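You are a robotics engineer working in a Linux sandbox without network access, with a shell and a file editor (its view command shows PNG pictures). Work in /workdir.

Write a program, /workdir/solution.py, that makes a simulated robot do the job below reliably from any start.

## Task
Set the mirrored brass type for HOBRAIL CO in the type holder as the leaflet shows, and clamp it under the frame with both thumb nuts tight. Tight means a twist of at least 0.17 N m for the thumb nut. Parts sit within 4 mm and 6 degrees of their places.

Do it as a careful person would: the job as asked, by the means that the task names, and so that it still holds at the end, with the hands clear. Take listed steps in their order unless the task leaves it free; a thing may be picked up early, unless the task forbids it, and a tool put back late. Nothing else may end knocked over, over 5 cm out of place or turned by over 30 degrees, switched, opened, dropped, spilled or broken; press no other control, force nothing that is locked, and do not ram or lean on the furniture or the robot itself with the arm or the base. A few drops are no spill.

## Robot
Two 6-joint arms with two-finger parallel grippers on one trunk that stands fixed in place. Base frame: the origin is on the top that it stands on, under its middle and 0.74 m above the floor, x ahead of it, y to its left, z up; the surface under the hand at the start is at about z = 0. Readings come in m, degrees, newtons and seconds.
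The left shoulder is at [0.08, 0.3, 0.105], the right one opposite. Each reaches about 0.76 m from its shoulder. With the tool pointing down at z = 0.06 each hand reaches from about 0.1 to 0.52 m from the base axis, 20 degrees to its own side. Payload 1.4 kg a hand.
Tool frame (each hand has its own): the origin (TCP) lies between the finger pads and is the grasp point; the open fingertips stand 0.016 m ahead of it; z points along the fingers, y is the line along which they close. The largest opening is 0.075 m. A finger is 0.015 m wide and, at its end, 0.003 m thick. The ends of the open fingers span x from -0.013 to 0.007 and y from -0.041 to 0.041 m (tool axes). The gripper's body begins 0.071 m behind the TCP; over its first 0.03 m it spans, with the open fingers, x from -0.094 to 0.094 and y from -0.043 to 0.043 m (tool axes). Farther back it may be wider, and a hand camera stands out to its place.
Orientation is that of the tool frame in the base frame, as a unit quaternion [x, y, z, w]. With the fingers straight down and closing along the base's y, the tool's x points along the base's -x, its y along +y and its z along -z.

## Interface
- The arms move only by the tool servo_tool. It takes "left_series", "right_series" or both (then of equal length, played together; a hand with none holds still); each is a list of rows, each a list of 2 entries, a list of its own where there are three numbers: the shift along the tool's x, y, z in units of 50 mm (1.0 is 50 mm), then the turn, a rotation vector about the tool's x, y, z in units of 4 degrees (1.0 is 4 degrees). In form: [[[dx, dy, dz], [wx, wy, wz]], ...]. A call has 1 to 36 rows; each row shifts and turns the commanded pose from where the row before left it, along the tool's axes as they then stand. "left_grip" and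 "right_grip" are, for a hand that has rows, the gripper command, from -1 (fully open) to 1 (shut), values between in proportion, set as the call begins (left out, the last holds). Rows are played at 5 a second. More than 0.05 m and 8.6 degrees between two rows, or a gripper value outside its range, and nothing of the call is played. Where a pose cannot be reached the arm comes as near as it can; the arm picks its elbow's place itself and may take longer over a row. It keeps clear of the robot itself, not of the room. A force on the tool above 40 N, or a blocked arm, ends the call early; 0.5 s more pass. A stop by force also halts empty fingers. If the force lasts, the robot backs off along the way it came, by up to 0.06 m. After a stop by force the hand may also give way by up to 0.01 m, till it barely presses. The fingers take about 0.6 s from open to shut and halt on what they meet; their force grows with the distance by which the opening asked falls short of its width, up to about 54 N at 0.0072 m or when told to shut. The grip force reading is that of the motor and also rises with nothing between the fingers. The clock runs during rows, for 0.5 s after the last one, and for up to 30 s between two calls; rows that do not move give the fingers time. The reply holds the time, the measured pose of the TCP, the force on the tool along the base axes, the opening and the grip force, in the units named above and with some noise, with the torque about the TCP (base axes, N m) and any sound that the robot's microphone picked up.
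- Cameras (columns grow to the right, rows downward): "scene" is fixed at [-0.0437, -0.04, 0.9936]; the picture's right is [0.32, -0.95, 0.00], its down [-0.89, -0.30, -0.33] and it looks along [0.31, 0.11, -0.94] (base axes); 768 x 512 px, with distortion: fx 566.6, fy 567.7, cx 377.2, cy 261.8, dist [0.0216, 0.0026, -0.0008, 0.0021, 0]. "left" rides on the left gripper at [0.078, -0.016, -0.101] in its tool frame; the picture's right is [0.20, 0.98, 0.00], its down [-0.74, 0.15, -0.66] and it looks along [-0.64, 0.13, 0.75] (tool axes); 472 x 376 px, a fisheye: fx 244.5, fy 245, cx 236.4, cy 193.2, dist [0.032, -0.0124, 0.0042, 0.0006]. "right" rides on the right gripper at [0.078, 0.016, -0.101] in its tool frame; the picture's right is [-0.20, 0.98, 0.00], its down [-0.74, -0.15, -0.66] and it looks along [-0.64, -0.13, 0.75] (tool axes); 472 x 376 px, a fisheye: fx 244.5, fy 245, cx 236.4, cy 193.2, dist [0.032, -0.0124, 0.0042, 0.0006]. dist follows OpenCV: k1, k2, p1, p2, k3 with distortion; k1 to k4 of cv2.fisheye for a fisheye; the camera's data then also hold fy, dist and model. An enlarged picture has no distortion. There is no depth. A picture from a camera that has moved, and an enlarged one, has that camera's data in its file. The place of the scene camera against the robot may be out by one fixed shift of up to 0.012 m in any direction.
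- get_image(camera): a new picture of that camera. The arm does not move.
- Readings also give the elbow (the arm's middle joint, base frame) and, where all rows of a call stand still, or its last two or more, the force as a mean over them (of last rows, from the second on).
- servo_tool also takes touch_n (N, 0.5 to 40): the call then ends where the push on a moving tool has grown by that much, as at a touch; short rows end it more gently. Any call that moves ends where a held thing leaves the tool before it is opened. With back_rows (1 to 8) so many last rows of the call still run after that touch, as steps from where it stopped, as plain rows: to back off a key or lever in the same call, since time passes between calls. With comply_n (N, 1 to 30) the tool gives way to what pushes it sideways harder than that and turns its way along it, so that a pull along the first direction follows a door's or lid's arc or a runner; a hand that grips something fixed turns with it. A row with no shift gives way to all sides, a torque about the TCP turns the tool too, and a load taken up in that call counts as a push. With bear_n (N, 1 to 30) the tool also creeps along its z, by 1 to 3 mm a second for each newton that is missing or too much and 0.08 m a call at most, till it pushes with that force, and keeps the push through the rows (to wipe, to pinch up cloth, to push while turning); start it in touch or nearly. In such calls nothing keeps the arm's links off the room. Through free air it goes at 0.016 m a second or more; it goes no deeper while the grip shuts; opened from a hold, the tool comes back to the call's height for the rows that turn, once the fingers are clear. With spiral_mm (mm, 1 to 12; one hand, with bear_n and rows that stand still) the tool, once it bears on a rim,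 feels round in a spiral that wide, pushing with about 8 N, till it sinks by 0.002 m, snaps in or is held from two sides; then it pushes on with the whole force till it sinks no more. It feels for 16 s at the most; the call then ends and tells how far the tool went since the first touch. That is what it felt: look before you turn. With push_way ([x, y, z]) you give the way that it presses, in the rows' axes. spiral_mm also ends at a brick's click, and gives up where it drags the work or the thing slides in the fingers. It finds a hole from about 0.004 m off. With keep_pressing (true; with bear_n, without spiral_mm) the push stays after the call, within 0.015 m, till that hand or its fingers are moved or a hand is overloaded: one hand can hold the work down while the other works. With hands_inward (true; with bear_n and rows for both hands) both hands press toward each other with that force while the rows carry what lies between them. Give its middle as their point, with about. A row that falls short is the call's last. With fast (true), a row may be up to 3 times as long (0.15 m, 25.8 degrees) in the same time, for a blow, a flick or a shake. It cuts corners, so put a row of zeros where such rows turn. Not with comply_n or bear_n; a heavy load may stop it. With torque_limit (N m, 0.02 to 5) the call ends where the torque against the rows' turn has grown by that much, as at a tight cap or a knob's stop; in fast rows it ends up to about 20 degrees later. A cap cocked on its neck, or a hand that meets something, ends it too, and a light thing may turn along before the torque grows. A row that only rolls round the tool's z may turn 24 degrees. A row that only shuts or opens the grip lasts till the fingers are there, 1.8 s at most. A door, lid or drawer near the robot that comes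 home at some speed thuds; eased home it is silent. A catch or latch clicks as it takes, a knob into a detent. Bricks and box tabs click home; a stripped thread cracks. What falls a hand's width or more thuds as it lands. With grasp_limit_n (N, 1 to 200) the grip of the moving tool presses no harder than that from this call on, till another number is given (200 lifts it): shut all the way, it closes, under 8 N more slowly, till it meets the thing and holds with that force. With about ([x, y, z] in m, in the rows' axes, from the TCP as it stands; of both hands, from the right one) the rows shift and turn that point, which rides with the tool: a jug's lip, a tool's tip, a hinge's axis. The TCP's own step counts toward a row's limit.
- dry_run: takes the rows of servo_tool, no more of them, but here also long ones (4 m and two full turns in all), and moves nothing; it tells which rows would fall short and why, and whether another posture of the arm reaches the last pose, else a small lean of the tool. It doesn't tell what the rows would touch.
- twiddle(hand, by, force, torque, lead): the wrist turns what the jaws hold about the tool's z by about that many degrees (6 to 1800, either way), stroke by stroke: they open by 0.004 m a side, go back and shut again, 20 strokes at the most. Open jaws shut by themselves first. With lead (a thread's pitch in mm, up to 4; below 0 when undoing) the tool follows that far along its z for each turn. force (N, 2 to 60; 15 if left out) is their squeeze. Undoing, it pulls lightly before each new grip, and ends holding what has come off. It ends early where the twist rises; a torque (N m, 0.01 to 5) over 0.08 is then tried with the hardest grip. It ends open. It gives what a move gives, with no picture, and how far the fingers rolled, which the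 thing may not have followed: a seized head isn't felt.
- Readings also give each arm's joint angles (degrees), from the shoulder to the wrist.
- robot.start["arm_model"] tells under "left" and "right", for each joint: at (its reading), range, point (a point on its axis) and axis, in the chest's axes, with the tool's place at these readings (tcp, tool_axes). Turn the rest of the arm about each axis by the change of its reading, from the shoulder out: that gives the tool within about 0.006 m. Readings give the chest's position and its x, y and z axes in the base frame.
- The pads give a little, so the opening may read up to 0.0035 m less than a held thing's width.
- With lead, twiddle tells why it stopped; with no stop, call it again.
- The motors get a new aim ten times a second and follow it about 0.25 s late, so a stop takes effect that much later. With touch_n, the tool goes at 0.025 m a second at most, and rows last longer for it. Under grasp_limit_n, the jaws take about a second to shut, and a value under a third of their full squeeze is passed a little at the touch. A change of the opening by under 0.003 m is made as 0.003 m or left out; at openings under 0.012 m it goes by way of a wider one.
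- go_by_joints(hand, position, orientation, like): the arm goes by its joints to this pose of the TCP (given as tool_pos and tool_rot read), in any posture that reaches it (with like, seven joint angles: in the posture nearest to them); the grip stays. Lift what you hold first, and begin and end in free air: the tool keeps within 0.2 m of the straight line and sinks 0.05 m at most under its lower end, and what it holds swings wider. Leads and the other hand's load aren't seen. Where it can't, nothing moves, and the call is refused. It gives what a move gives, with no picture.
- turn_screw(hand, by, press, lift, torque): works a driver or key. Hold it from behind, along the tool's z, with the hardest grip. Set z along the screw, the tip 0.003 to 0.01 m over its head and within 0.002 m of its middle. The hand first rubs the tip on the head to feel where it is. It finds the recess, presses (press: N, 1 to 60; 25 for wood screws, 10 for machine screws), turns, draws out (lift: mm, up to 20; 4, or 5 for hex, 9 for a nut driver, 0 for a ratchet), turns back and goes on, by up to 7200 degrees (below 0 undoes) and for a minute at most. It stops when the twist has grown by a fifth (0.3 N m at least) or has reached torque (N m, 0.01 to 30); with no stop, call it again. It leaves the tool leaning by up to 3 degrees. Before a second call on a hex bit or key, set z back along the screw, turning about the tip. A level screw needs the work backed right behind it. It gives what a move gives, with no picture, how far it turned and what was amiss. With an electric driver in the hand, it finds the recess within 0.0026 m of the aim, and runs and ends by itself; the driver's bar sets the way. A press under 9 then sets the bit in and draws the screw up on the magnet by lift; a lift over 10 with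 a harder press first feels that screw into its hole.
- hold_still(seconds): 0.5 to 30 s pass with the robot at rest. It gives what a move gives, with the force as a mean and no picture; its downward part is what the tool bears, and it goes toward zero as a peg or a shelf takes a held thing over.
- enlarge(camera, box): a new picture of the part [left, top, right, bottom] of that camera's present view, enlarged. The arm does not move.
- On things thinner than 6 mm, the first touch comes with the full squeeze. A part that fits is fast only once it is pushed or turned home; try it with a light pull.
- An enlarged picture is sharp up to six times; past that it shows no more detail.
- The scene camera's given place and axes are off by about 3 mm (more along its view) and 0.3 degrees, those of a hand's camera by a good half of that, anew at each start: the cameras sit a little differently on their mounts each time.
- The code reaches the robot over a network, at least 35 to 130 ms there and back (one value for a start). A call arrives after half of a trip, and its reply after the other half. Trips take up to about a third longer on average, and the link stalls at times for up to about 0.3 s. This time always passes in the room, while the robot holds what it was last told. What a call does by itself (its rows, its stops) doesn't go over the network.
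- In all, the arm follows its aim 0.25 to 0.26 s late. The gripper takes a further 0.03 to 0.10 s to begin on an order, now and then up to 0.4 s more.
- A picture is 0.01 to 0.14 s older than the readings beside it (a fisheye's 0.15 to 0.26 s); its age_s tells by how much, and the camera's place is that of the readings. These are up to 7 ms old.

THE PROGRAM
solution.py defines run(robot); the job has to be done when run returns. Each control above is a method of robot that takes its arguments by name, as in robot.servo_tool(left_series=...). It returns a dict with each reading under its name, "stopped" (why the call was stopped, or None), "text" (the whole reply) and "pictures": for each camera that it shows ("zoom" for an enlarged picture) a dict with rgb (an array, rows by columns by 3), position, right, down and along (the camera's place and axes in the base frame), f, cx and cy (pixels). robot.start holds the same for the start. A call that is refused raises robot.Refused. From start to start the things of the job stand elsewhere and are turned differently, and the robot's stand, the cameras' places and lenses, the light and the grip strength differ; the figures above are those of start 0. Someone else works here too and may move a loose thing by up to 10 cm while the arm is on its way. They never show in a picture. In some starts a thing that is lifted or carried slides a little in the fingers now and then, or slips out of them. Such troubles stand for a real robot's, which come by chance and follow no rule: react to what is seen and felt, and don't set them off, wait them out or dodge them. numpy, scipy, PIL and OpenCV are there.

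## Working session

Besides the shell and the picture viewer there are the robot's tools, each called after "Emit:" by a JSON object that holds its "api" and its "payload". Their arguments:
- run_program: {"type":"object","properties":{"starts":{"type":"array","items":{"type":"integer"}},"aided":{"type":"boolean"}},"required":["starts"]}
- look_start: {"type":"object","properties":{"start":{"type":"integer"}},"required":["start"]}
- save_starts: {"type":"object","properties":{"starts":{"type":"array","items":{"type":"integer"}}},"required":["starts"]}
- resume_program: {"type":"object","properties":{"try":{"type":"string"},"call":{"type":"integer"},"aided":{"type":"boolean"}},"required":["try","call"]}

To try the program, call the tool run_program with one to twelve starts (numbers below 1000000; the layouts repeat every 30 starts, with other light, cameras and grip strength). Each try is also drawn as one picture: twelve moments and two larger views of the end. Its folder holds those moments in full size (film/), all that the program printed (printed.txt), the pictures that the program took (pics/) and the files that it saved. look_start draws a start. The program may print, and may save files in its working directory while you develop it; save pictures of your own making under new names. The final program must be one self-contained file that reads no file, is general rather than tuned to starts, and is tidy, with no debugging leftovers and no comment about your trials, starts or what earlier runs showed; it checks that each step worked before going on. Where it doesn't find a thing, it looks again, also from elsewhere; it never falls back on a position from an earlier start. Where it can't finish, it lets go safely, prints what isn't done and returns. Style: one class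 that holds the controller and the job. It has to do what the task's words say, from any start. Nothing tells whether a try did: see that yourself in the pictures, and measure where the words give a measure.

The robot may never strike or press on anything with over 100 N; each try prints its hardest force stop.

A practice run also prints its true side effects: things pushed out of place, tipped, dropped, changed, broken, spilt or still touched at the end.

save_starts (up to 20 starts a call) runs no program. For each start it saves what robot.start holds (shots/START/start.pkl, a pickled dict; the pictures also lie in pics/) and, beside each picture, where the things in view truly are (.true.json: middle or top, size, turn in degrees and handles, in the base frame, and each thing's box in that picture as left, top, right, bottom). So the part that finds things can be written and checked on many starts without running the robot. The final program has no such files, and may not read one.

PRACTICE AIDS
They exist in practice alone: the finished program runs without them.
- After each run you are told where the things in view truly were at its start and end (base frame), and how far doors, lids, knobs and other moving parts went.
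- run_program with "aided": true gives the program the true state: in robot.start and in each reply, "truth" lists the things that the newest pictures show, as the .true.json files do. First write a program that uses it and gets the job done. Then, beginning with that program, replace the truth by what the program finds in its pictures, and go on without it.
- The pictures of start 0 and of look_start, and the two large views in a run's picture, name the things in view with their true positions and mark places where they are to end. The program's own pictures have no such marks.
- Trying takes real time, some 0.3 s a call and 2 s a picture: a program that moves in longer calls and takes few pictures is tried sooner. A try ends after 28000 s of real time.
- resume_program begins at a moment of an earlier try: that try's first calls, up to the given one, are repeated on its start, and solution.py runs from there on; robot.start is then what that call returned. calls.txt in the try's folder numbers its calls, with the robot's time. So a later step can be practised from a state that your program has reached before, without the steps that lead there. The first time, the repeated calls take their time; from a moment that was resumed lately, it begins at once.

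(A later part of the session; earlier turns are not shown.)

```bash
cd /workdir; cat src/g_nuts.py src/h_run.py
```

```text
    # ---- The nuts ----

    def swing(self, hand, x):
        """The widest run of falling yaws through which the hand can turn a nut all the way down the stud at x."""
        runs, last = [], None
        for yaw in np.arange(720, 0, -7.5):
            target = self.holder.pose @ pose([x, 0, FRAME_TOP - 4], [0, 0, yaw]) @ self.arms[hand].grasp
            joints = self.solve(hand, target)[0] if self.feasible(hand, target, 40, 8) else None
            if joints is not None:
                if last is None or abs(joints - last).max() > 40:
                    runs.append([])
                runs[-1].append(yaw)
            last = joints
        return max(runs, key=len, default=[])

    def twist(self, hand, holder, centre, yaws, **options):
        """Turns the hand about a nut's axis from the first yaw through the others; returns how far it got."""
        arm, before = self.arms[hand], self.joints(hand)
        first, *targets = [holder @ pose(centre, [0, 0, yaw]) @ arm.grasp for yaw in yaws]
        arm.aim = self.forward(hand, self.closest(hand, first, 2.5))[0]
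        self.move(hand, *targets, onward=True, **options)
        return abs((self.joints(hand) - before) @ self.forward(hand, before)[1][5])

    def start_nut(self, hand, nut, x):
        """Sets the held nut on a stud and gives it a first turn; tells whether it then holds against a light pull."""
        yaws = self.swing(hand, x)
        for attempt in range(5 if len(yaws) > 6 else 0):
            centre = np.r_[self.random.normal([x, 0], 0.8 * (attempt > 1)), STUD_TOP + 4]
            goal = pose(centre, [0, 0, yaws[0]])
            if not self.approach(hand, pose([0, 0, 20]) @ goal, 40):
                return False
            holder = self.align(hand, pose([0, 0, 8]) @ goal, [2, 2, 3, 1, 1, 8])
            holder = holder if holder is None else self.align(hand, goal, [0.7, 0.7, 1.3, 1, 1, 8], 7)
            if holder is None:
                return False
            self.play(hand, [STILL] * 8, bear_n=3)
            turned = self.twist(hand, holder, centre, yaws, bear_n=3)
            before = self.tool(hand)[2, 3]
            self.shift(hand, [0, 0, 10], step=3)
            if self.tool(hand)[2, 3] - before < 2.5 and self.opening(hand) > 6:
                self.shift(hand, [0, 0, -7], step=3)
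                nut.turned = turned
                return True
        return False

    def on_stud(self, hand, nut, x):
        """Looks whether a nut that the fingers have lost is on its stud after all."""
        guess = self.holder.pose @ pose([x, 0, STUD_TOP - 3])
        view = self.shoot(hand, self.around(hand, nut, guess, 20))
        found = view and self.best_fit(view, nut.shape, guess, self.view_spread(view, guess, 2, 1, askew=True), view.blockers)
        return bool(found) and found.share > 0.5 and found.strain < 5 and found.pose[2, 2] > 0.98 and self.judge(found) > 0.7

    def regain(self, hand):
        """Lifts the hand and finds the holder anew."""
        self.shift(hand, [0, 0, 50], step=10)
        if self.look_at(hand, self.holder, 5, 3) is not None:
            self.holder.pose = self.levelled(self.holder.pose, BOARD_TOP)
            return True
        found = self.find_long(self.holder)
        self.make_way(hand)
        return found

    def tighten(self, hand, nut, x):
        """Runs a started nut down stroke by stroke, then twists it until it has twice withstood the torque."""
        arm, snug, held, torque, faults = self.arms[hand], False, 0, 0.28, 0
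        on_nut, arm.load, arm.grasp = arm.load is nut, None, nut.shape.grasps[0].pose
        for _ in range(50):
            nut.seat = pose([x, 0, max(FRAME_TOP, STUD_TOP - 0.5 - nut.turned / 360 * PITCH)])
            centre = nut.seat[:3, 3] + [0, 0, 1]
            self.grip(hand, nut.shape.width + 16)
            yaws = self.swing(hand, x)
            if not yaws or faults > 6:
                return False
            stroke = [self.holder.pose @ pose(centre, [0, 0, yaw]) @ arm.grasp for yaw in yaws]
            here = int(np.argmin(abs(wrapped(np.array(yaws) - heading(self.held_in(hand, self.holder.pose)[:3, 0])))))
            first = min(here, len(yaws) // 3) if snug else 0
            if on_nut:
                # The fingers go back raised, clear of the type beside the nut.
                self.move(hand, *[pose([0, 0, 10]) @ stop for stop in stroke[first:here + 1][::-1]], stroke[first])
            else:
                first = self.random.integers(len(yaws) // 2 + 1)
                self.travel(hand, pose([0, 0, 25]) @ stroke[first])
                self.align(hand, pose(centre + [0, 0, 20], [0, 0, yaws[first]]), [2, 2, 3, 2, 2, 10])
            goal = pose(centre, [0, 0, yaws[first]])
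            holder = self.align(hand, goal, [2, 2, 1.6, 2, 2, 10])
            on_nut = holder is not None and (abs(difference(goal, self.held_in(hand, holder))) < [5, 5, 5, 8, 8, 30]).all()
            if not on_nut:
                faults += 1 if self.regain(hand) else 4
            elif snug:
                reply = self.call("twiddle", hand=hand, by=60, force=60, torque=torque)
                held = held + 1 if "torque" in (reply["stopped"] or "") else 0
                if held == 2:
                    return True
                torque = max(0.21, torque - 0.02 * (held == 0))
            else:
                self.grip(hand, 0, grasp_limit_n=40)
                if abs(self.opening(hand) + 1 - nut.shape.width) < 2.5:
                    manner = {"torque_limit": 0.12} if nut.turned else {"bear_n": 3}
                    nut.turned += self.twist(hand, holder, centre, yaws[first:], **manner)
                    snug = nut.turned > (1700 if self.state["stopped"] else 2600)
                elif self.opening(hand) < 9:
                    self.grip(hand, nut.shape.width + 16)
                    self.regain(hand)
                    on_nut, faults = False, faults + 1
                    if not self.on_stud(hand, nut, x):
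                        self.lose(nut, self.whereabouts(nut)[:3, 3])
                        nut.seat, nut.hand, nut.turned = None, None, 0.0
                        return False
        return False

    # ---- The job ----

    def prepare(self):
        """Finds the board, the holder and the frame, calibrates both arms on them and finds the small parts."""
        if not self.find_board():
            return False
        self.walls = self.surroundings()
        if not self.find_long(self.holder) or not self.find_long(self.frame):
            return False
        self.frame_home = self.frame.pose
        self.rests = [carry(self.frame.pose, box_corners((x - 5, -30, -FRAME_REST), (x + 5, 30, 0))) for x in (-82, 82)]
        if not self.calibrate():
            return False
        self.search(*self.loose())
        self.draw_holder()
        return True

    def draw_holder(self):
        """Moves the holder a little way out if it stands too close to an arm's base to work in."""
        holder, obstacles = self.holder, self.obstacles(self.holder) + [solid(rest) for rest in self.rests]
        rim = np.vstack([np.linspace(*edge, 25) for edge in outline(rectangle(*HOLDER_SIZE[:2], 5))])

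        def cramp(where):
            return max(0, 165 - self.reaches(carry(where, [[x, 0, 0] for x in np.linspace(-STUD_X, STUD_X, 9)])).min())

        if cramp(holder.pose) < 15:
            return
        steps = [np.array([x, y, 0, 0, 0, yaw]) for x in range(0, 36, 5) for y in range(-30, 31, 10) for yaw in range(-18, 19, 3)]
        steps = [step for step in steps if np.hypot(*step[:2]) <= 35 and clearance(carry(nudged(holder.pose, step), rim), obstacles).min() > 14]
        steps.sort(key=lambda step: cramp(nudged(holder.pose, step)) + 0.1 * np.linalg.norm(step))
        here = self.holds(holder, holder.pose)
        for goal in [nudged(holder.pose, step) for step in steps[:10]]:
            there = self.holds(holder, goal)
            shared = [key for key in here if key in there]
            if shared and cramp(goal) < cramp(holder.pose) - 10:
                hand, number = min(shared, key=lambda key: here[key] + there[key])
                if self.pick(hand, holder, holder.shape.grasps[number], lift=18):
                    for height in (8, 5, -3):
                        self.move(hand, pose([0, 0, height]) @ goal @ self.arms[hand].grasp, step=4)
                    holder.pose = goal
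                self.release(hand, holder.shape.width + 5)
                if self.look_at(hand, holder, 5, 3) is None:
                    self.find_long(holder)
                return

    def choose(self, part, place):
        """Of like loose parts, lets this one be the one that lies nearest to a place."""
        twins = [other for other in self.loose() if other.shape is part.shape]
        ranked = sorted(twins, key=lambda other: np.inf if other.pose is None else np.linalg.norm(other.pose[:3, 3] - place))
        for other, whereabouts in zip(twins, [(other.pose, other.trace, other.askew) for other in ranked]):
            other.pose, other.trace, other.askew = whereabouts

    def add_block(self, block):
        self.choose(block, carry(self.holder.pose, [self.line_end()[0] - 100, 0, 0]))
        for attempt in range(6):
            hand = self.fetch(block, self.in_slot(self.line_end()[0] + block.shape.width / 2 + 2, 0, SLOT_FLOOR + 4))
            if hand is None:
                return False
            if not (self.set_block(hand, block, attempt) or self.opening(hand) > 6 and self.set_block(hand, block, attempt + 1)):
                self.give_up(hand, block)
            elif self.check_line(hand, block):
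                return True
        return False

    def add_frame(self):
        for _ in range(3):
            hand = self.fetch(self.frame, pose([0, 0, HOLDER_SIZE[2] + 4]))
            if hand is None:
                return False
            if self.set_frame(hand):
                return True
            self.give_up(hand, self.frame)
        return False

    def add_nut(self, nut, x):
        for _ in range(3):
            if nut.hand is None:
                self.choose(nut, carry(self.holder.pose, [3 * x, 0, 0]))
                hand = self.fetch(nut, pose([x, 0, STUD_TOP]))
                if hand is None:
                    return False
                if not self.start_nut(hand, nut, x):
                    self.give_up(hand, nut)
                    if nut.pose is not None or not self.on_stud(hand, nut, x):
                        continue
                nut.hand = hand
            hand = nut.hand
            self.make_way(hand)
            tight = self.tighten(hand, nut, x)
            self.release(hand, nut.shape.width + 6)
            return tight
        return False

    def recover(self):
        """Frees the hands, and looks afresh at all that is not yet set."""
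        self.withdraw()
        if self.frame_home is not None:
            for part in (self.holder, self.frame):
                if part.seat is None:
                    self.find_long(part)
            self.calibrate()
            for part in self.loose():
                if part.pose is not None:
                    self.lose(part)

    def persist(self, name, step, *arguments):
        """Does a step, up to three times while its time lasts; tells whether it worked."""
        self.deadline = self.state["t"] + STEP_SECONDS
        for again in range(3):
            if self.state["t"] > self.deadline:
                break
            try:
                if again:
                    self.recover()
                if step(*arguments):
                    return True
            except Exception as error:
                print(f"Trouble with the {name}: {error!r}")
        return False

    def work(self):
        """Does the steps in their order; returns the names of those that are not done."""
        steps = [("search for the parts", self.prepare)]
        steps += [("spacer" if block.shape.name == "_" else "letter " + block.shape.name, self.add_block, block) for block in self.blocks]
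        steps += [("frame", self.add_frame)]
        nuts = [(side + " nut", self.add_nut, nut, x) for side, nut, x in zip(("right", "left"), self.nuts, (-STUD_X, STUD_X))]
        for number, step in enumerate(steps):
            if not self.persist(*step):
                return [name for name, *_ in steps[number:] + nuts]
        return [step[0] for step in nuts if not self.persist(*step)]

    def withdraw(self):
        """Puts down whatever is held and takes both hands clear."""
        for hand, arm in self.arms.items():
            if arm.load is not None:
                self.give_up(hand, arm.load)
        for hand in sorted(HANDS, key=lambda hand: abs(self.tool(hand)[1, 3])):
            self.park(hand)


def run(robot):
    setter = TypeSetter(robot)
    undone = setter.work()
    setter.withdraw()
    print("Not done: " + ", ".join(undone) if undone else "The type is set and clamped.")
```

```bash
cd /workdir; cat src/f_job.py
```

```text
    # ---- Working in the holder ----

    def see_holder(self, hand, margin=10, learn=False, bare=False):
        """A fit of the holder, bare or with what is set in it, through this hand's camera; None if it is not where it was."""
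        holder = self.holder
        shape, members = (holder.shape, [holder]) if bare else self.assembly(holder)
        view = self.shoot(hand, self.around(hand, holder, holder.pose, margin))
        if view and self.arms[hand].load is not None and not self.check_load(hand, view):
            return None
        found = view and self.best_fit(view, shape, holder.pose, self.view_spread(view, holder.pose, 1 + learn, 0.3),
                                       view.blockers + self.obstacles(*members), [self.arms[hand].holder_seen])
        if not found or found.score < 0.42 or found.strain > 7:
            return None
        if learn:
            found.pose = self.absorb(found)
            holder.pose = self.levelled(found.pose, BOARD_TOP)
        self.arms[hand].holder_seen = found.pose
        return found

    def approach(self, hand, goal, margin):
        """Carries the held part to a pose in the holder's frame; tells whether the part and the holder then show."""
        arm = self.arms[hand]
        for _ in range(2):
            self.travel(hand, self.holder.pose @ goal @ arm.grasp, 100 if arm.load.shape.small else 115)
            if not self.check_load(hand):
                return False
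            if self.see_holder(hand, margin, learn=arm.load.shape.small):
                return True
            if not self.find_long(self.holder):
                return False
            self.make_way(hand)
        return False

    def held_in(self, hand, frame):
        """The pose of the held part in another pose's frame."""
        return inverse(frame) @ self.tool(hand) @ inverse(self.arms[hand].grasp)

    def align(self, hand, goal, tolerance, tries=5):
        """Brings the held part to a pose in the holder's frame; returns the holder's pose as last seen."""
        for attempt in range(tries):
            found = self.see_holder(hand)
            if not found:
                return None
            if attempt == tries - 1 or (abs(difference(goal, self.held_in(hand, found.pose))) < tolerance).all():
                return found.pose
            self.move(hand, found.pose @ goal @ self.arms[hand].grasp, step=8)

    def lead(self, hand, holder, *goals, **options):
        """Leads the held part through poses in the holder's frame; returns its pose there as then seen."""
        self.move(hand, *[holder @ goal @ self.arms[hand].grasp for goal in goals], step=2.5, **options)
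        found = self.see_holder(hand)
        return self.held_in(hand, found.pose) if found else None

    def line_end(self):
        """Where the set line ends, and where it would end without gaps."""
        done = [block for block in self.blocks if block.seat is not None]
        packed = sum(block.shape.width for block in done) - SLOT_SIZE[0] / 2
        return max(packed, done[-1].seat[0, 3] + done[-1].shape.width / 2) if done else packed, packed

    @staticmethod
    def in_slot(x, y=0.0, z=SLOT_FLOOR, roll=0.0, pitch=0.0):
        """A block's pose in the holder's frame."""
        return pose([x, y, z], rotation([roll, pitch, 0]) @ rotation([0, 0, 180]))

    def tip_in(self, hand, start, entry, side):
        """Tips the held block into the slot, one edge first; returns the holder's pose if the block got in."""
        at, rim, roll, offset, pitch = self.in_slot, HOLDER_SIZE[2], 12 * side, 3 * side, 2 * (entry != start)
        holder = self.align(hand, at(start, offset, 29, roll), [2.5, 1.3, 2, 2, 2, 1])
        if holder is None:
            return None
        low = rim - 1.5
        now = self.lead(hand, holder, at(entry, offset, 28.5, roll, pitch), at(entry, offset, low, roll, pitch))
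        while now is not None and now[2, 3] > rim - 0.3 and low > rim - 6:
            low -= 2
            now = self.lead(hand, holder, at(entry, offset, low, roll, pitch), onward=True)
        across = at(entry, -9 * side, low - 1, roll, pitch)
        now = self.lead(hand, holder, across, across, at(entry, -8 * side, low - 6, roll * 0.8, pitch),
                        at(entry, -3 * side, low - 9, 0, 2), at(entry, 0, low - 12, 0, 2), onward=True)
        if now is not None and now[2, 3] > rim - 4 and abs(now[1, 3]) < 1.5:
            shake = [at(start + x, y, low - 15, 0, 2) for x, y in ((0, 4), (2, 0), (0, -4), (-2, 0), (0, 0))]
            now = self.lead(hand, holder, *shake, onward=True)
        if now is not None and now[2, 3] < rim - 3 and abs(now[1, 3]) < 1.8:
            return holder
        self.move(hand, holder @ at(start, 0, 38) @ self.arms[hand].grasp, step=5, onward=True)
        return None

    def set_block(self, hand, block, attempt):
        """Puts the held block in the slot and slides it against the line."""
        arm, half, at = self.arms[hand], block.shape.width / 2, self.in_slot
        end, packed = self.line_end()
        home, tight = packed + half, SLOT_SIZE[0] / 2 - end - 2 * half < 14
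        start = end + half + (5 if tight else 8)

        def ease(side):
            return min(7, self.solve(hand, self.holder.pose @ at(home, 0, HOLDER_SIZE[2], 12 * side) @ arm.grasp)[1])

        side = max((1, -1) if attempt % 2 else (-1, 1), key=ease)
        if not self.approach(hand, at(start, 3 * side, 60, 12 * side), 60):
            return False
        if not 11 < carry(arm.grasp, TIP)[2] < 21 or arm.grasp[2, 2] > -0.75:
            return False
        self.move(hand, self.holder.pose @ at(start, 3 * side, 44, 12 * side) @ arm.grasp, step=8)
        if self.align(hand, at(start, 3 * side, 43, 12 * side), [2.5, 2.5, 4, 2, 2, 1.5]) is None:
            return False
        holder = self.tip_in(hand, start, home - 5 if tight else start, side)
        if holder is None:
            return False
        height, before = SLOT_FLOOR + 4.5, np.inf
        for push in (8, 12, 16, 20):
            now = self.lead(hand, holder, at(home - push, 0, height, 0, 3), onward=True)
            if now is None or now[0, 3] < home + 1.3 or now[0, 3] > before - 0.5:
                break
            height, before = height + np.clip(SLOT_FLOOR + 4.5 - now[2, 3], -3, 2), now[0, 3]
        now = self.lead(hand, holder, *[at(home - push - 3, 0, SLOT_FLOOR - depth, 0, 3) for depth in (5, 1)], onward=True)
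        if now is None or now[2, 3] > SLOT_FLOOR + 7.5 or abs(now[1, 3]) > 1.8 or now[0, 3] > end + half + 10:
            self.move(hand, holder @ at(start, 0, 45) @ arm.grasp, step=5, onward=True)
            return False
        block.seat = at(end + half)
        self.release(hand, HEAD_DEPTH)
        return True

    def measure_line(self, hand):
        """Measures how the set blocks stand, as far as they show from where the hand is; tells whether the newest does."""
        seen = self.see_holder(hand, 130, learn=True, bare=True) or self.see_holder(hand, 130, learn=True)
        if not seen:
            return False
        line, view = [block for block in self.blocks if block.seat is not None], seen.view
        widths = np.array([block.shape.width + 0.04 for block in line])
        homes = np.cumsum(widths) - widths / 2 + 0.2 - SLOT_SIZE[0] / 2
        slacks, shows = [], False
        for block, home in zip(line, homes):
            slack, occluders = block.seat[0, 3] - home, view.blockers + self.obstacles(*line)
            occluders += [planes for other in line if other is not block for planes in placed(other.shape.solids, seen.pose @ other.seat)]
            guesses = [seen.pose @ self.in_slot(home + offset) for offset in np.arange(0, slack + (14 if block is line[-1] else 3), 3.5)]
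            fits = [self.fit(view, block.shape, guess, spread_along(guess, [2, 0.6, 0.2, 0.2, 0.2, 1.5]), occluders) for guess in guesses]
            found = max((found for found in fits if found and found.share > 0.25), key=self.judge, default=None)
            shows = found is not None and self.judge(found) > 0.55
            if shows:
                where = inverse(seen.pose) @ found.pose
                slack, block.seat = where[0, 3] - home, pose([*where[:2, 3], SLOT_FLOOR], [0, 0, heading(where[:3, 0])])
            slacks.append(slack)
        # No block stands farther from its place than the one after it, and hairline gaps are none.
        gaps = np.diff(np.minimum.accumulate(slacks[::-1])[::-1].clip(0), prepend=0)
        for block, x in zip(line, homes + np.cumsum(gaps * (gaps > 1.3))):
            block.seat[0, 3] = x
        return shows

    def check_line(self, hand, newest):
        """Looks, from elsewhere if need be, whether the newest block stands in the line."""
        self.shift(hand, [0, 0, 40], **{hand + "_grip": -1})
        for _ in range(3):
            if self.measure_line(hand):
                return True
            views = list(self.vantages(hand, self.whereabouts(newest)[:3, 3], (125,), 12))
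            if views:
                self.travel(hand, views[self.random.integers(len(views))], 120)
        self.lose(newest, self.whereabouts(newest)[:3, 3])
        newest.seat = None
        return False

    def set_frame(self, hand):
        """Lowers the held frame over the studs and the type, circling lightly wherever it sits on them."""
        arm, seat = self.arms[hand], HOLDER_SIZE[2]

        def at(z, offset=(0, 0), yaw=0.0):
            return pose([*offset, z], [0, 0, yaw])

        if not self.approach(hand, at(62), 10) or self.align(hand, at(48), [2, 2, 3, 1, 1, 0.6]) is None:
            return False
        for attempt in range(12):
            offset = self.random.normal(0, 0.8, 2) * (attempt > 2)
            holder = self.align(hand, at(40.5, offset), [0.7, 0.6, 1.5, 1, 0.6, 0.25], 6)
            now = holder if holder is None else self.lead(hand, holder, at(31, offset))
            if now is not None and now[2, 3] > STUD_TOP - 2.5:
                circling = [at(31, offset + 5 * np.array([np.cos(angle), np.sin(angle)]), 0.7 * np.sin(2.5 * angle))
                            for angle in np.linspace(0, 4 * np.pi, 17)]
                now = self.lead(hand, holder, *circling, at(31, offset), at(27, offset), onward=True)
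            if now is None:
                return False
            if now[2, 3] < STUD_TOP - 2.5:
                now = self.lead(hand, holder, at(seat - 4, offset), onward=True)
                if now is not None and now[2, 3] < seat + 6.5 and np.hypot(*now[:2, 3]) < 6:
                    self.frame.seat = at(seat)
                    self.release(hand, FRAME_SIZE[1])
                    return True
            self.move(hand, holder @ at(42, offset) @ arm.grasp, step=4, onward=True)
            self.check_load(hand)
        return False
```

```bash
cd /workdir; cat src/c_vision.py
```

```text
    # ---- Pictures ----

    @staticmethod
    def camera_pose(picture):
        return pose(np.array(picture["position"]) * 1000, orthonormal([picture[key] for key in ("right", "down", "along")]))

    def frame_box(self, camera, points):
        """The part of a camera's view that holds the points, or None if they are out of sight."""
        lens = self.scene.lens if camera == "scene" else self.arms[camera].lens
        eye = self.camera_pose(lens) if camera == "scene" else self.tool(camera) @ self.arms[camera].mount
        local = carry(inverse(eye), points)
        radius = np.linalg.norm(local[:, :2], axis=1) + 1e-9
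        angle = np.arctan2(radius, local[:, 2])
        reach = np.tan(np.minimum(angle, 1.4)) if camera == "scene" else angle * (1 + lens["dist"][0] * angle ** 2)
        pixels = local[:, :2] * (reach / radius * lens["f"])[:, None] + [lens["cx"], lens["cy"]]
        size = np.array(lens["rgb"].shape[1::-1])
        low, high = np.clip(pixels.min(0), 0, size), np.clip(pixels.max(0), 0, size)
        if (high - low).min() < 4:
            return None
        half = np.minimum(np.maximum((high - low) / 2, size / 12), 135 if camera != "scene" else size / 2)
        middle = np.clip((low + high) / 2, half, size - half)
        return np.r_[middle - half, middle + half].clip(0).tolist()

    def shoot(self, camera, points):
        """An enlarged picture of the points, with the camera's corrected pose."""
        box = self.frame_box(camera, points)
        picture = box and self.call("enlarge", camera=camera, box=box)["pictures"].get("zoom")
        if picture is None:
            return None
        view = Record(camera=camera, image=cv2.GaussianBlur(np.log(picture["rgb"].astype(np.float32) + 25), (0, 0), 0.6),
                      focal=picture["f"], centre=np.array([picture["cx"], picture["cy"]]), given=self.camera_pose(picture))
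        self.register(view)
        return view

    def register(self, view):
        """Works out, from the present calibration, where a picture was taken and what blocks its view."""
        if view.camera == "scene":
            view.pose = pose([0, 0, self.scene.errors[0]]) @ view.given
            view.device, view.pivot, view.basis, view.hulls = self.scene, view.pose[:3, 3], np.eye(6)[:, 2:3], []
            view.jitter = np.diag([0.1, 0.1, 0.1, 0.05, 0.05, 0.01]) ** 2
            view.blockers = [planes for hand in HANDS for planes in self.limbs(hand, self.joints(hand))]
            return
        hand = view.camera
        arm, tool = self.arms[hand], self.tool(hand)
        view.pose = tool @ pose(arm.mount_error) @ inverse(self.reading(hand)) @ view.given
        view.device, view.pivot, view.basis = arm, tool[:3, 3], self.corrected(hand, self.joints(hand))[1]
        view.jitter = np.diag([1.8, 1.8, 1.3, 0.4, 0.4, 0.4]) ** 2
        view.hulls = [carry(tool, hull) for hull in hand_hulls(self.opening(hand))]
        view.blockers = [solid(hull) - [0, 0, 0, 0.5] for hull in view.hulls]

    @staticmethod
    def project(view, points):
        """The pixels of points, and which of them lie in the picture."""
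        local = (points - view.pose[:3, 3]) @ view.pose[:3, :3]
        pixels = local[..., :2] / np.maximum(local[..., 2:], 1) * view.focal + view.centre
        inside = (local[..., 2] > 20) & (pixels > 2).all(-1) & (pixels < np.array(view.image.shape[1::-1]) - 3).all(-1)
        return pixels, inside

    @staticmethod
    def sample(view, pixels):
        return cv2.remap(view.image, pixels.astype(np.float32), None, cv2.INTER_LINEAR, borderMode=cv2.BORDER_REPLICATE)

    @staticmethod
    def facing(shape, eye):
        """Which of a shape's edge points show from an eye given in its own frame."""
        sight = eye - shape.points
        across = abs((sight * shape.normals).sum(-1)) <= 0.13 * np.linalg.norm(sight[..., :2], axis=-1)
        return across & ~hidden(shape.points, eye, shape.solids)

    def obstacles(self, *but):
        """The solids of all parts but the given ones."""
        return [planes for part in self.parts if all(part is not other for other in but)
                and (where := self.whereabouts(part)) is not None for planes in placed(part.shape.solids, where)]

    def assembly(self, part):
        """A part's shape, for the holder with all that is set in it, and the parts that make it up."""
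        members = [other for other in self.parts if other.seat is not None and part is self.holder]
        return joined(part.shape, [(other.shape, other.seat) for other in members]), [part] + members

    def whereabouts(self, part):
        for hand, arm in self.arms.items():
            if arm.load is part:
                return self.tool(hand) @ inverse(arm.grasp)
        return part.pose if part.seat is None else self.holder.pose @ part.seat

    # ---- Model fitting ----

    def edge_profiles(self, view, shape, where, shown, reach):
        """Looks for edges across each model edge: their offsets, strengths and change with the pose."""
        points = carry(where, shape.points[shown])
        pixels, inside = self.project(view, points)
        run = self.project(view, points + shape.runs[shown] @ where[:3, :3].T)[0] - pixels
        length = np.linalg.norm(run, axis=1, keepdims=True) + 1e-6
        along = run / length
        across = along @ [[0, 1], [-1, 0]]
        grid = (pixels[:, None, None] + across[:, None, None] * np.arange(-reach - 2, reach + 3)[:, None]
                + (along * length.clip(2, 20))[:, None, None] * np.linspace(-0.4, 0.4, 5)[:, None, None])
        profile = self.sample(view, grid.reshape(len(points), -1, 2)).reshape(len(points), 5, -1, 3).mean(1)
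        slope = np.sqrt(((profile[:, 2:] - profile[:, :-2]) ** 2).mean(2))
        before, here, after = slope[:, :-2], slope[:, 1:-1], slope[:, 2:]
        offsets = np.arange(-reach, reach + 1) + np.clip((before - after) / np.minimum(before - 2 * here + after, -1e-6) / 2, -0.5, 0.5)
        strengths = ((here > before) & (here >= after) & inside[:, None]) * here ** 2 / (here ** 2 + shape.faint ** 2)
        depth = np.maximum((points - view.pose[:3, 3]) @ view.pose[:3, 2], 1)[:, None]
        pull = np.c_[across * view.focal, -(across * (pixels - view.centre)).sum(1)] / depth @ view.pose[:3, :3].T
        return offsets, strengths, np.c_[pull, np.radians(np.cross(points - where[:3, 3], pull))]

    def fit(self, view, shape, guess, spread, occluders, start=None):
        """Fits a shape's pose to the picture's edges, given a guess with a covariance; None if it is out of sight."""
        where = guess if start is None else start
        prior, eye = np.linalg.inv(spread), view.pose[:3, 3]

        def showing():
            points = carry(where, shape.points)
            shown = self.facing(shape, carry(inverse(where), eye))
            total = shown.sum()
            shown &= self.project(view, points)[1]
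            shown[shown] = ~hidden(points[shown], eye, occluders)
            return shown, shown.sum() / total

        shown, share = showing()
        if shown.sum() < 16:
            return None
        jacobian = self.edge_profiles(view, shape, where, shown, 1)[2]
        scale = np.sqrt((jacobian[:, :3] ** 2).sum(1).mean())
        search = spread if start is None else np.linalg.inv(prior + jacobian.T @ jacobian / len(jacobian) * 4 / scale ** 2)
        blur = min(14, np.sqrt(np.einsum("ij,jk,ik", jacobian, search, jacobian) / len(jacobian)) / 1.5)
        while blur > 1:
            reach = int(blur * 5) + 3
            _, strengths, jacobian = self.edge_profiles(view, shape, where, shown, reach)
            reward = (0.7 * np.minimum(gaussian_filter1d(strengths, blur) * blur * 2.5, 1)
                      + 0.3 * gaussian_filter1d(maximum_filter1d(strengths, int(blur) + 1), blur / 2))
            reward[:, [0, -1]] = reward.mean()
            step, moved = np.zeros(6), difference(where, guess)
            for _ in range(5):
                trials = step + self.random.standard_normal((700, 6)) @ np.linalg.cholesky(search).T
                trials[0] = step
                cells = np.clip(np.rint(trials @ jacobian.T).astype(int) + reach, 0, 2 * reach)
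                merit = 400 * reward[np.arange(len(reward)), cells].mean(1) - (((trials + moved) @ prior) * (trials + moved)).sum(1)
                best = trials[np.argsort(-merit)[:30]]
                step, search = best[:8].mean(0), 0.7 * np.cov(best.T) + 0.3 * search
            where = nudged(where, step)
            search = np.linalg.inv(prior + jacobian.T @ jacobian / len(jacobian) * 9 / blur ** 2)
            blur /= 2.4
        shown, share = showing()
        if shown.sum() < 16:
            return None
        for width in np.array([2, 1.6, 1.3, 1.1, 1, 1, 1]) * max(0.8, scale / 4):
            offsets, strengths, jacobian = self.edge_profiles(view, shape, where, shown, int(3 * width) + 1)
            weights = strengths * np.exp(-0.5 * (offsets / width) ** 2)
            total = weights.sum(1)
            trust = total / (total + 0.15)
            gain = min(1, 60 / len(total)) / max(0.8, scale / 4) ** 2
            information = prior + gain * (jacobian.T * trust) @ jacobian
            pull = gain * (jacobian.T * trust) @ ((weights * offsets).sum(1) / (total + 1e-9))
            where = nudged(where, np.linalg.solve(information, pull - prior @ difference(where, guess)))
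        moved = difference(where, guess)
        return Record(shape=shape, pose=where, guess=guess, spread=np.linalg.inv(information), prior=spread, share=share,
                      score=np.minimum(weights.max(1) * 1.2, 1).mean(), strain=np.sqrt(moved @ prior @ moved), shown=shown, view=view)

    def best_fit(self, view, shape, guess, spread, occluders, starts=()):
        """The best of fits from the given starts and, while none is convincing, from random ones."""
        best, root = None, np.linalg.cholesky(spread)
        for attempt, start in enumerate([*starts, None] + [nudged(guess, root @ self.random.normal(0, 1.2, 6)) for _ in range(7)]):
            if best is not None and best.score > 0.9 - 0.02 * attempt and attempt >= len(starts):
                break
            found = self.fit(view, shape, guess, spread, occluders, start)
            if found and (best is None or found.score - 0.003 * found.strain ** 2 > best.score - 0.003 * best.strain ** 2):
                best = found
        return best

    def view_spread(self, view, where, place, turn, askew=False):
        """How far a lying part may seem to be from its guess: by its own freedom and by the camera's errors."""
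        move = lever(where[:3, 3] - view.pivot)
        camera = view.basis @ view.device.spread @ view.basis.T + view.jitter
        return move @ camera @ move.T + np.diag([place, place, 0.4, 0.15, 0.15, turn] + askew * np.array([1, 1, 4, 6, 6, 2])) ** 2

    def absorb(self, found):
        """Learns the camera's errors from a fit, and returns the part's pose as it then appears."""
        view, device = found.view, found.view.device
        gain = -device.spread @ (lever(found.guess[:3, 3] - view.pivot) @ view.basis).T @ np.linalg.inv(found.prior)
        device.errors = device.errors + gain @ difference(found.pose, found.guess)
        device.spread = device.spread - gain @ (found.prior - found.spread) @ gain.T
        relative = inverse(view.pose) @ found.pose
        self.register(view)
        return view.pose @ relative

    def glyph_match(self, view, shape, where, occluders):
        """How well the block's top shows its letter, from -1 to 1."""
        points = carry(where, shape.glyph.points)
        pixels, shown = self.project(view, points)
        shown &= ~hidden(points, view.pose[:3, 3], occluders)
        if shown.mean() < 0.5:
            return 0.0
        return np.nan_to_num(np.corrcoef(self.sample(view, pixels[None, shown])[0].mean(1), shape.glyph.ink[shown])[0, 1])

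    def by_window(self, view, where):
        """The frame's pose, slid along its length to where the sides of its window are seen to end."""
        eye, slides = view.pose[:3, 3], np.arange(-30, 22, 0.25)
        end = np.sign(carry(inverse(where), eye)[0])
        across = np.add.outer([-WINDOW_SIZE[1] / 2, WINDOW_SIZE[1] / 2], np.arange(-3, 3.1, 0.25))
        points = carry(where, np.dstack(np.broadcast_arrays(end * (WINDOW_SIZE[0] / 2 + slides), across.reshape(-1, 1), FRAME_SIZE[2])))
        pixels, shown = self.project(view, points)
        colours = self.sample(view, pixels).reshape(*across.shape, -1, 3)
        sharpness = abs(colours[:, 3:] - colours[:, :-3]).max((1, 3)).clip(0, 0.2).mean(0)
        evidence = np.cumsum((sharpness - 0.1) * (shown & ~hidden(points, eye, view.blockers)).all(0))
        return where @ pose([end * slides[np.argmax(evidence - 0.01 * abs(slides))], 0, 0])

    # ---- Search on a plane ----

    def edge_maps(self, view, centre, radius, cell):
        """Edge strength in eight directions, on a grid in the level plane through centre."""
        half = int(radius / cell)
        steps = np.arange(-2 * half, 2 * half + 1) * cell / 2
        points = np.dstack([*np.meshgrid(steps, steps), np.zeros((len(steps),) * 2)]) + centre
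        pixels, inside = self.project(view, points)
        image = cv2.GaussianBlur(self.sample(view, pixels), (0, 0), 0.8)
        dx, dy = (cv2.Sobel(image, cv2.CV_32F, i, 1 - i, scale=0.25) for i in (1, 0))
        power, cos, sin = (dx * dx + dy * dy).mean(2) + 1e-9, (dx * dx - dy * dy).mean(2), 2 * (dx * dy).mean(2)
        ridge = (power / cv2.dilate(power, np.ones((3, 3)))) ** 2
        strength = inside * ridge * power / (power + 0.06 ** 2)
        layers = []
        for angle in np.arange(8) * np.pi / 4:
            match = np.maximum(0, (cos * float(np.cos(angle)) + sin * float(np.sin(angle))) / power) ** 2
            layers.append(cv2.GaussianBlur(cv2.dilate(strength * match, np.ones((3, 3))), (0, 0), 1.0)[::2, ::2])
        return Record(layers=np.array(layers), points=points[::2, ::2], origin=points[0, 0], cell=cell, eye=view.pose[:3, 3])

    @staticmethod
    def cast(maps, points):
        """The cells of the edge maps in which points appear."""
        rays = points - maps.eye
        scale = (maps.origin[2] - maps.eye[2]) / np.minimum(rays[..., 2:], -5)
        return (maps.eye + rays * scale - maps.origin)[..., :2] / maps.cell

    def blank(self, maps, corners, margin):
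        """Wipes the edges of a known thing from the maps."""
        mask = np.zeros(maps.layers.shape[1:], np.uint8)
        hull = cv2.convexHull(np.int32(self.cast(maps, corners).clip(-2e4, 2e4)))
        cv2.polylines(cv2.fillConvexPoly(mask, hull, 1), [hull], True, 1, int(2 * margin / maps.cell) + 1)
        maps.layers[:, mask > 0] = 0

    def sweep(self, maps, shape, guess, yaws, radius, peaks=1):
        """Scores a part turned by each yaw and shifted about a guess; returns (score, pose) pairs, best first."""
        stride = max(1, len(shape.points) // 170)
        shape = Record(points=shape.points[::stride], runs=shape.runs[::stride], normals=shape.normals[::stride],
                       solids=shape.solids, corners=shape.corners)
        middle = carry(guess, shape.corners).mean(0)
        lying = np.array([pose(middle, [0, 0, yaw]) @ pose(-middle) @ guess for yaw in yaws])
        turns, places = lying[:, :3, :3], lying[:, None, :3, 3]
        shown = self.facing(shape, (maps.eye - places) @ turns)
        cells, ends = (self.cast(maps, points @ turns.transpose(0, 2, 1) + places)
                       for points in (shape.points, shape.points + shape.runs))
        runs = ends - cells
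        weights = (np.linalg.norm(runs, axis=-1).clip(0, 4 / maps.cell) * shown).astype(np.float32)
        bins = np.rint(np.arctan2(runs[..., 1], runs[..., 0]) * 8 / np.pi + 4).astype(int) % 8
        span = int(radius / maps.cell)
        windows = sliding_window_view(maps.layers, (2 * span + 1,) * 2, axis=(1, 2))
        cells = np.rint(cells).astype(int) - span
        shown &= ((cells >= 0) & (cells < windows.shape[1])).all(-1)
        results = []
        for i, use in enumerate(shown):
            scores = np.tensordot(weights[i, use], windows[bins[i, use], cells[i, use, 1], cells[i, use, 0]], 1)
            for _ in range(peaks):
                row, column = np.unravel_index(scores.argmax(), scores.shape)
                offset = np.array([column - span, row - span, 0]) * maps.cell
                results.append((scores[row, column] / weights[i].sum(), pose(offset) @ lying[i]))
                scores[max(0, row - 20):row + 21, max(0, column - 20):column + 21] = 0
        return sorted(results, key=lambda result: -result[0])

    def locate(self, view, part, guess, place, turn):
        """Finds a lying part near a guess that is good to place (mm) and turn (degrees); None if it is not there."""
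        shape, members = self.assembly(part)
        spread = self.view_spread(view, guess, place, turn, part.askew)
        size = np.ptp(shape.corners[:, 0]) / 2
        cell = 1.0 if size < 30 else 2.0
        radius, swing = 2.5 * np.sqrt(spread[0, 0] + spread[1, 1]), 2.5 * np.sqrt(spread[5, 5])
        count = int(swing * size / cell / 100)
        maps = self.edge_maps(view, guess[:3, 3] + [0, 0, shape.plane], radius + size + 45, cell)
        starts = self.sweep(maps, shape, guess, np.linspace(-swing, swing, 2 * count + 3) * (count > 0), radius)
        return self.best_fit(view, shape, guess, spread, view.blockers + self.obstacles(*members), [None, starts[0][1], starts[1][1]])

    # ---- Calibration ----

    def calibrate_mount(self, hand):
        """Finds where the camera sits against the open fingertips, over other ground while they don't show cleanly."""
        arm = self.arms[hand]
        self.grip(hand, 75)
        for attempt, (x, y) in enumerate(((280, 250), (300, 170), (240, 320), (340, 270), (240, 200))):
            self.travel(hand, pointing_down([x, y * arm.side, 120], 0), 120)
            tool, pads = self.tool(hand), pad_shape(self.opening(hand))
            view = self.shoot(hand, carry(tool, box_corners((-16, -46, 0), (12, 46, 22))))
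            starts = [pose((carry(tool, TIP) - view.pose[:3, 3]) * share) @ tool for share in np.linspace(-0.06, 0.06, 7)]
            found = self.best_fit(view, pads, tool, spread_along(tool, [3, 2, 4, 0.01, 0.01, 0.01]), [], [None] + starts)
            if found and found.score > 0.88 - 0.04 * attempt:
                arm.mount_error = arm.mount_error - (inverse(tool) @ found.pose)[:3, 3]
                return True
        return False
```

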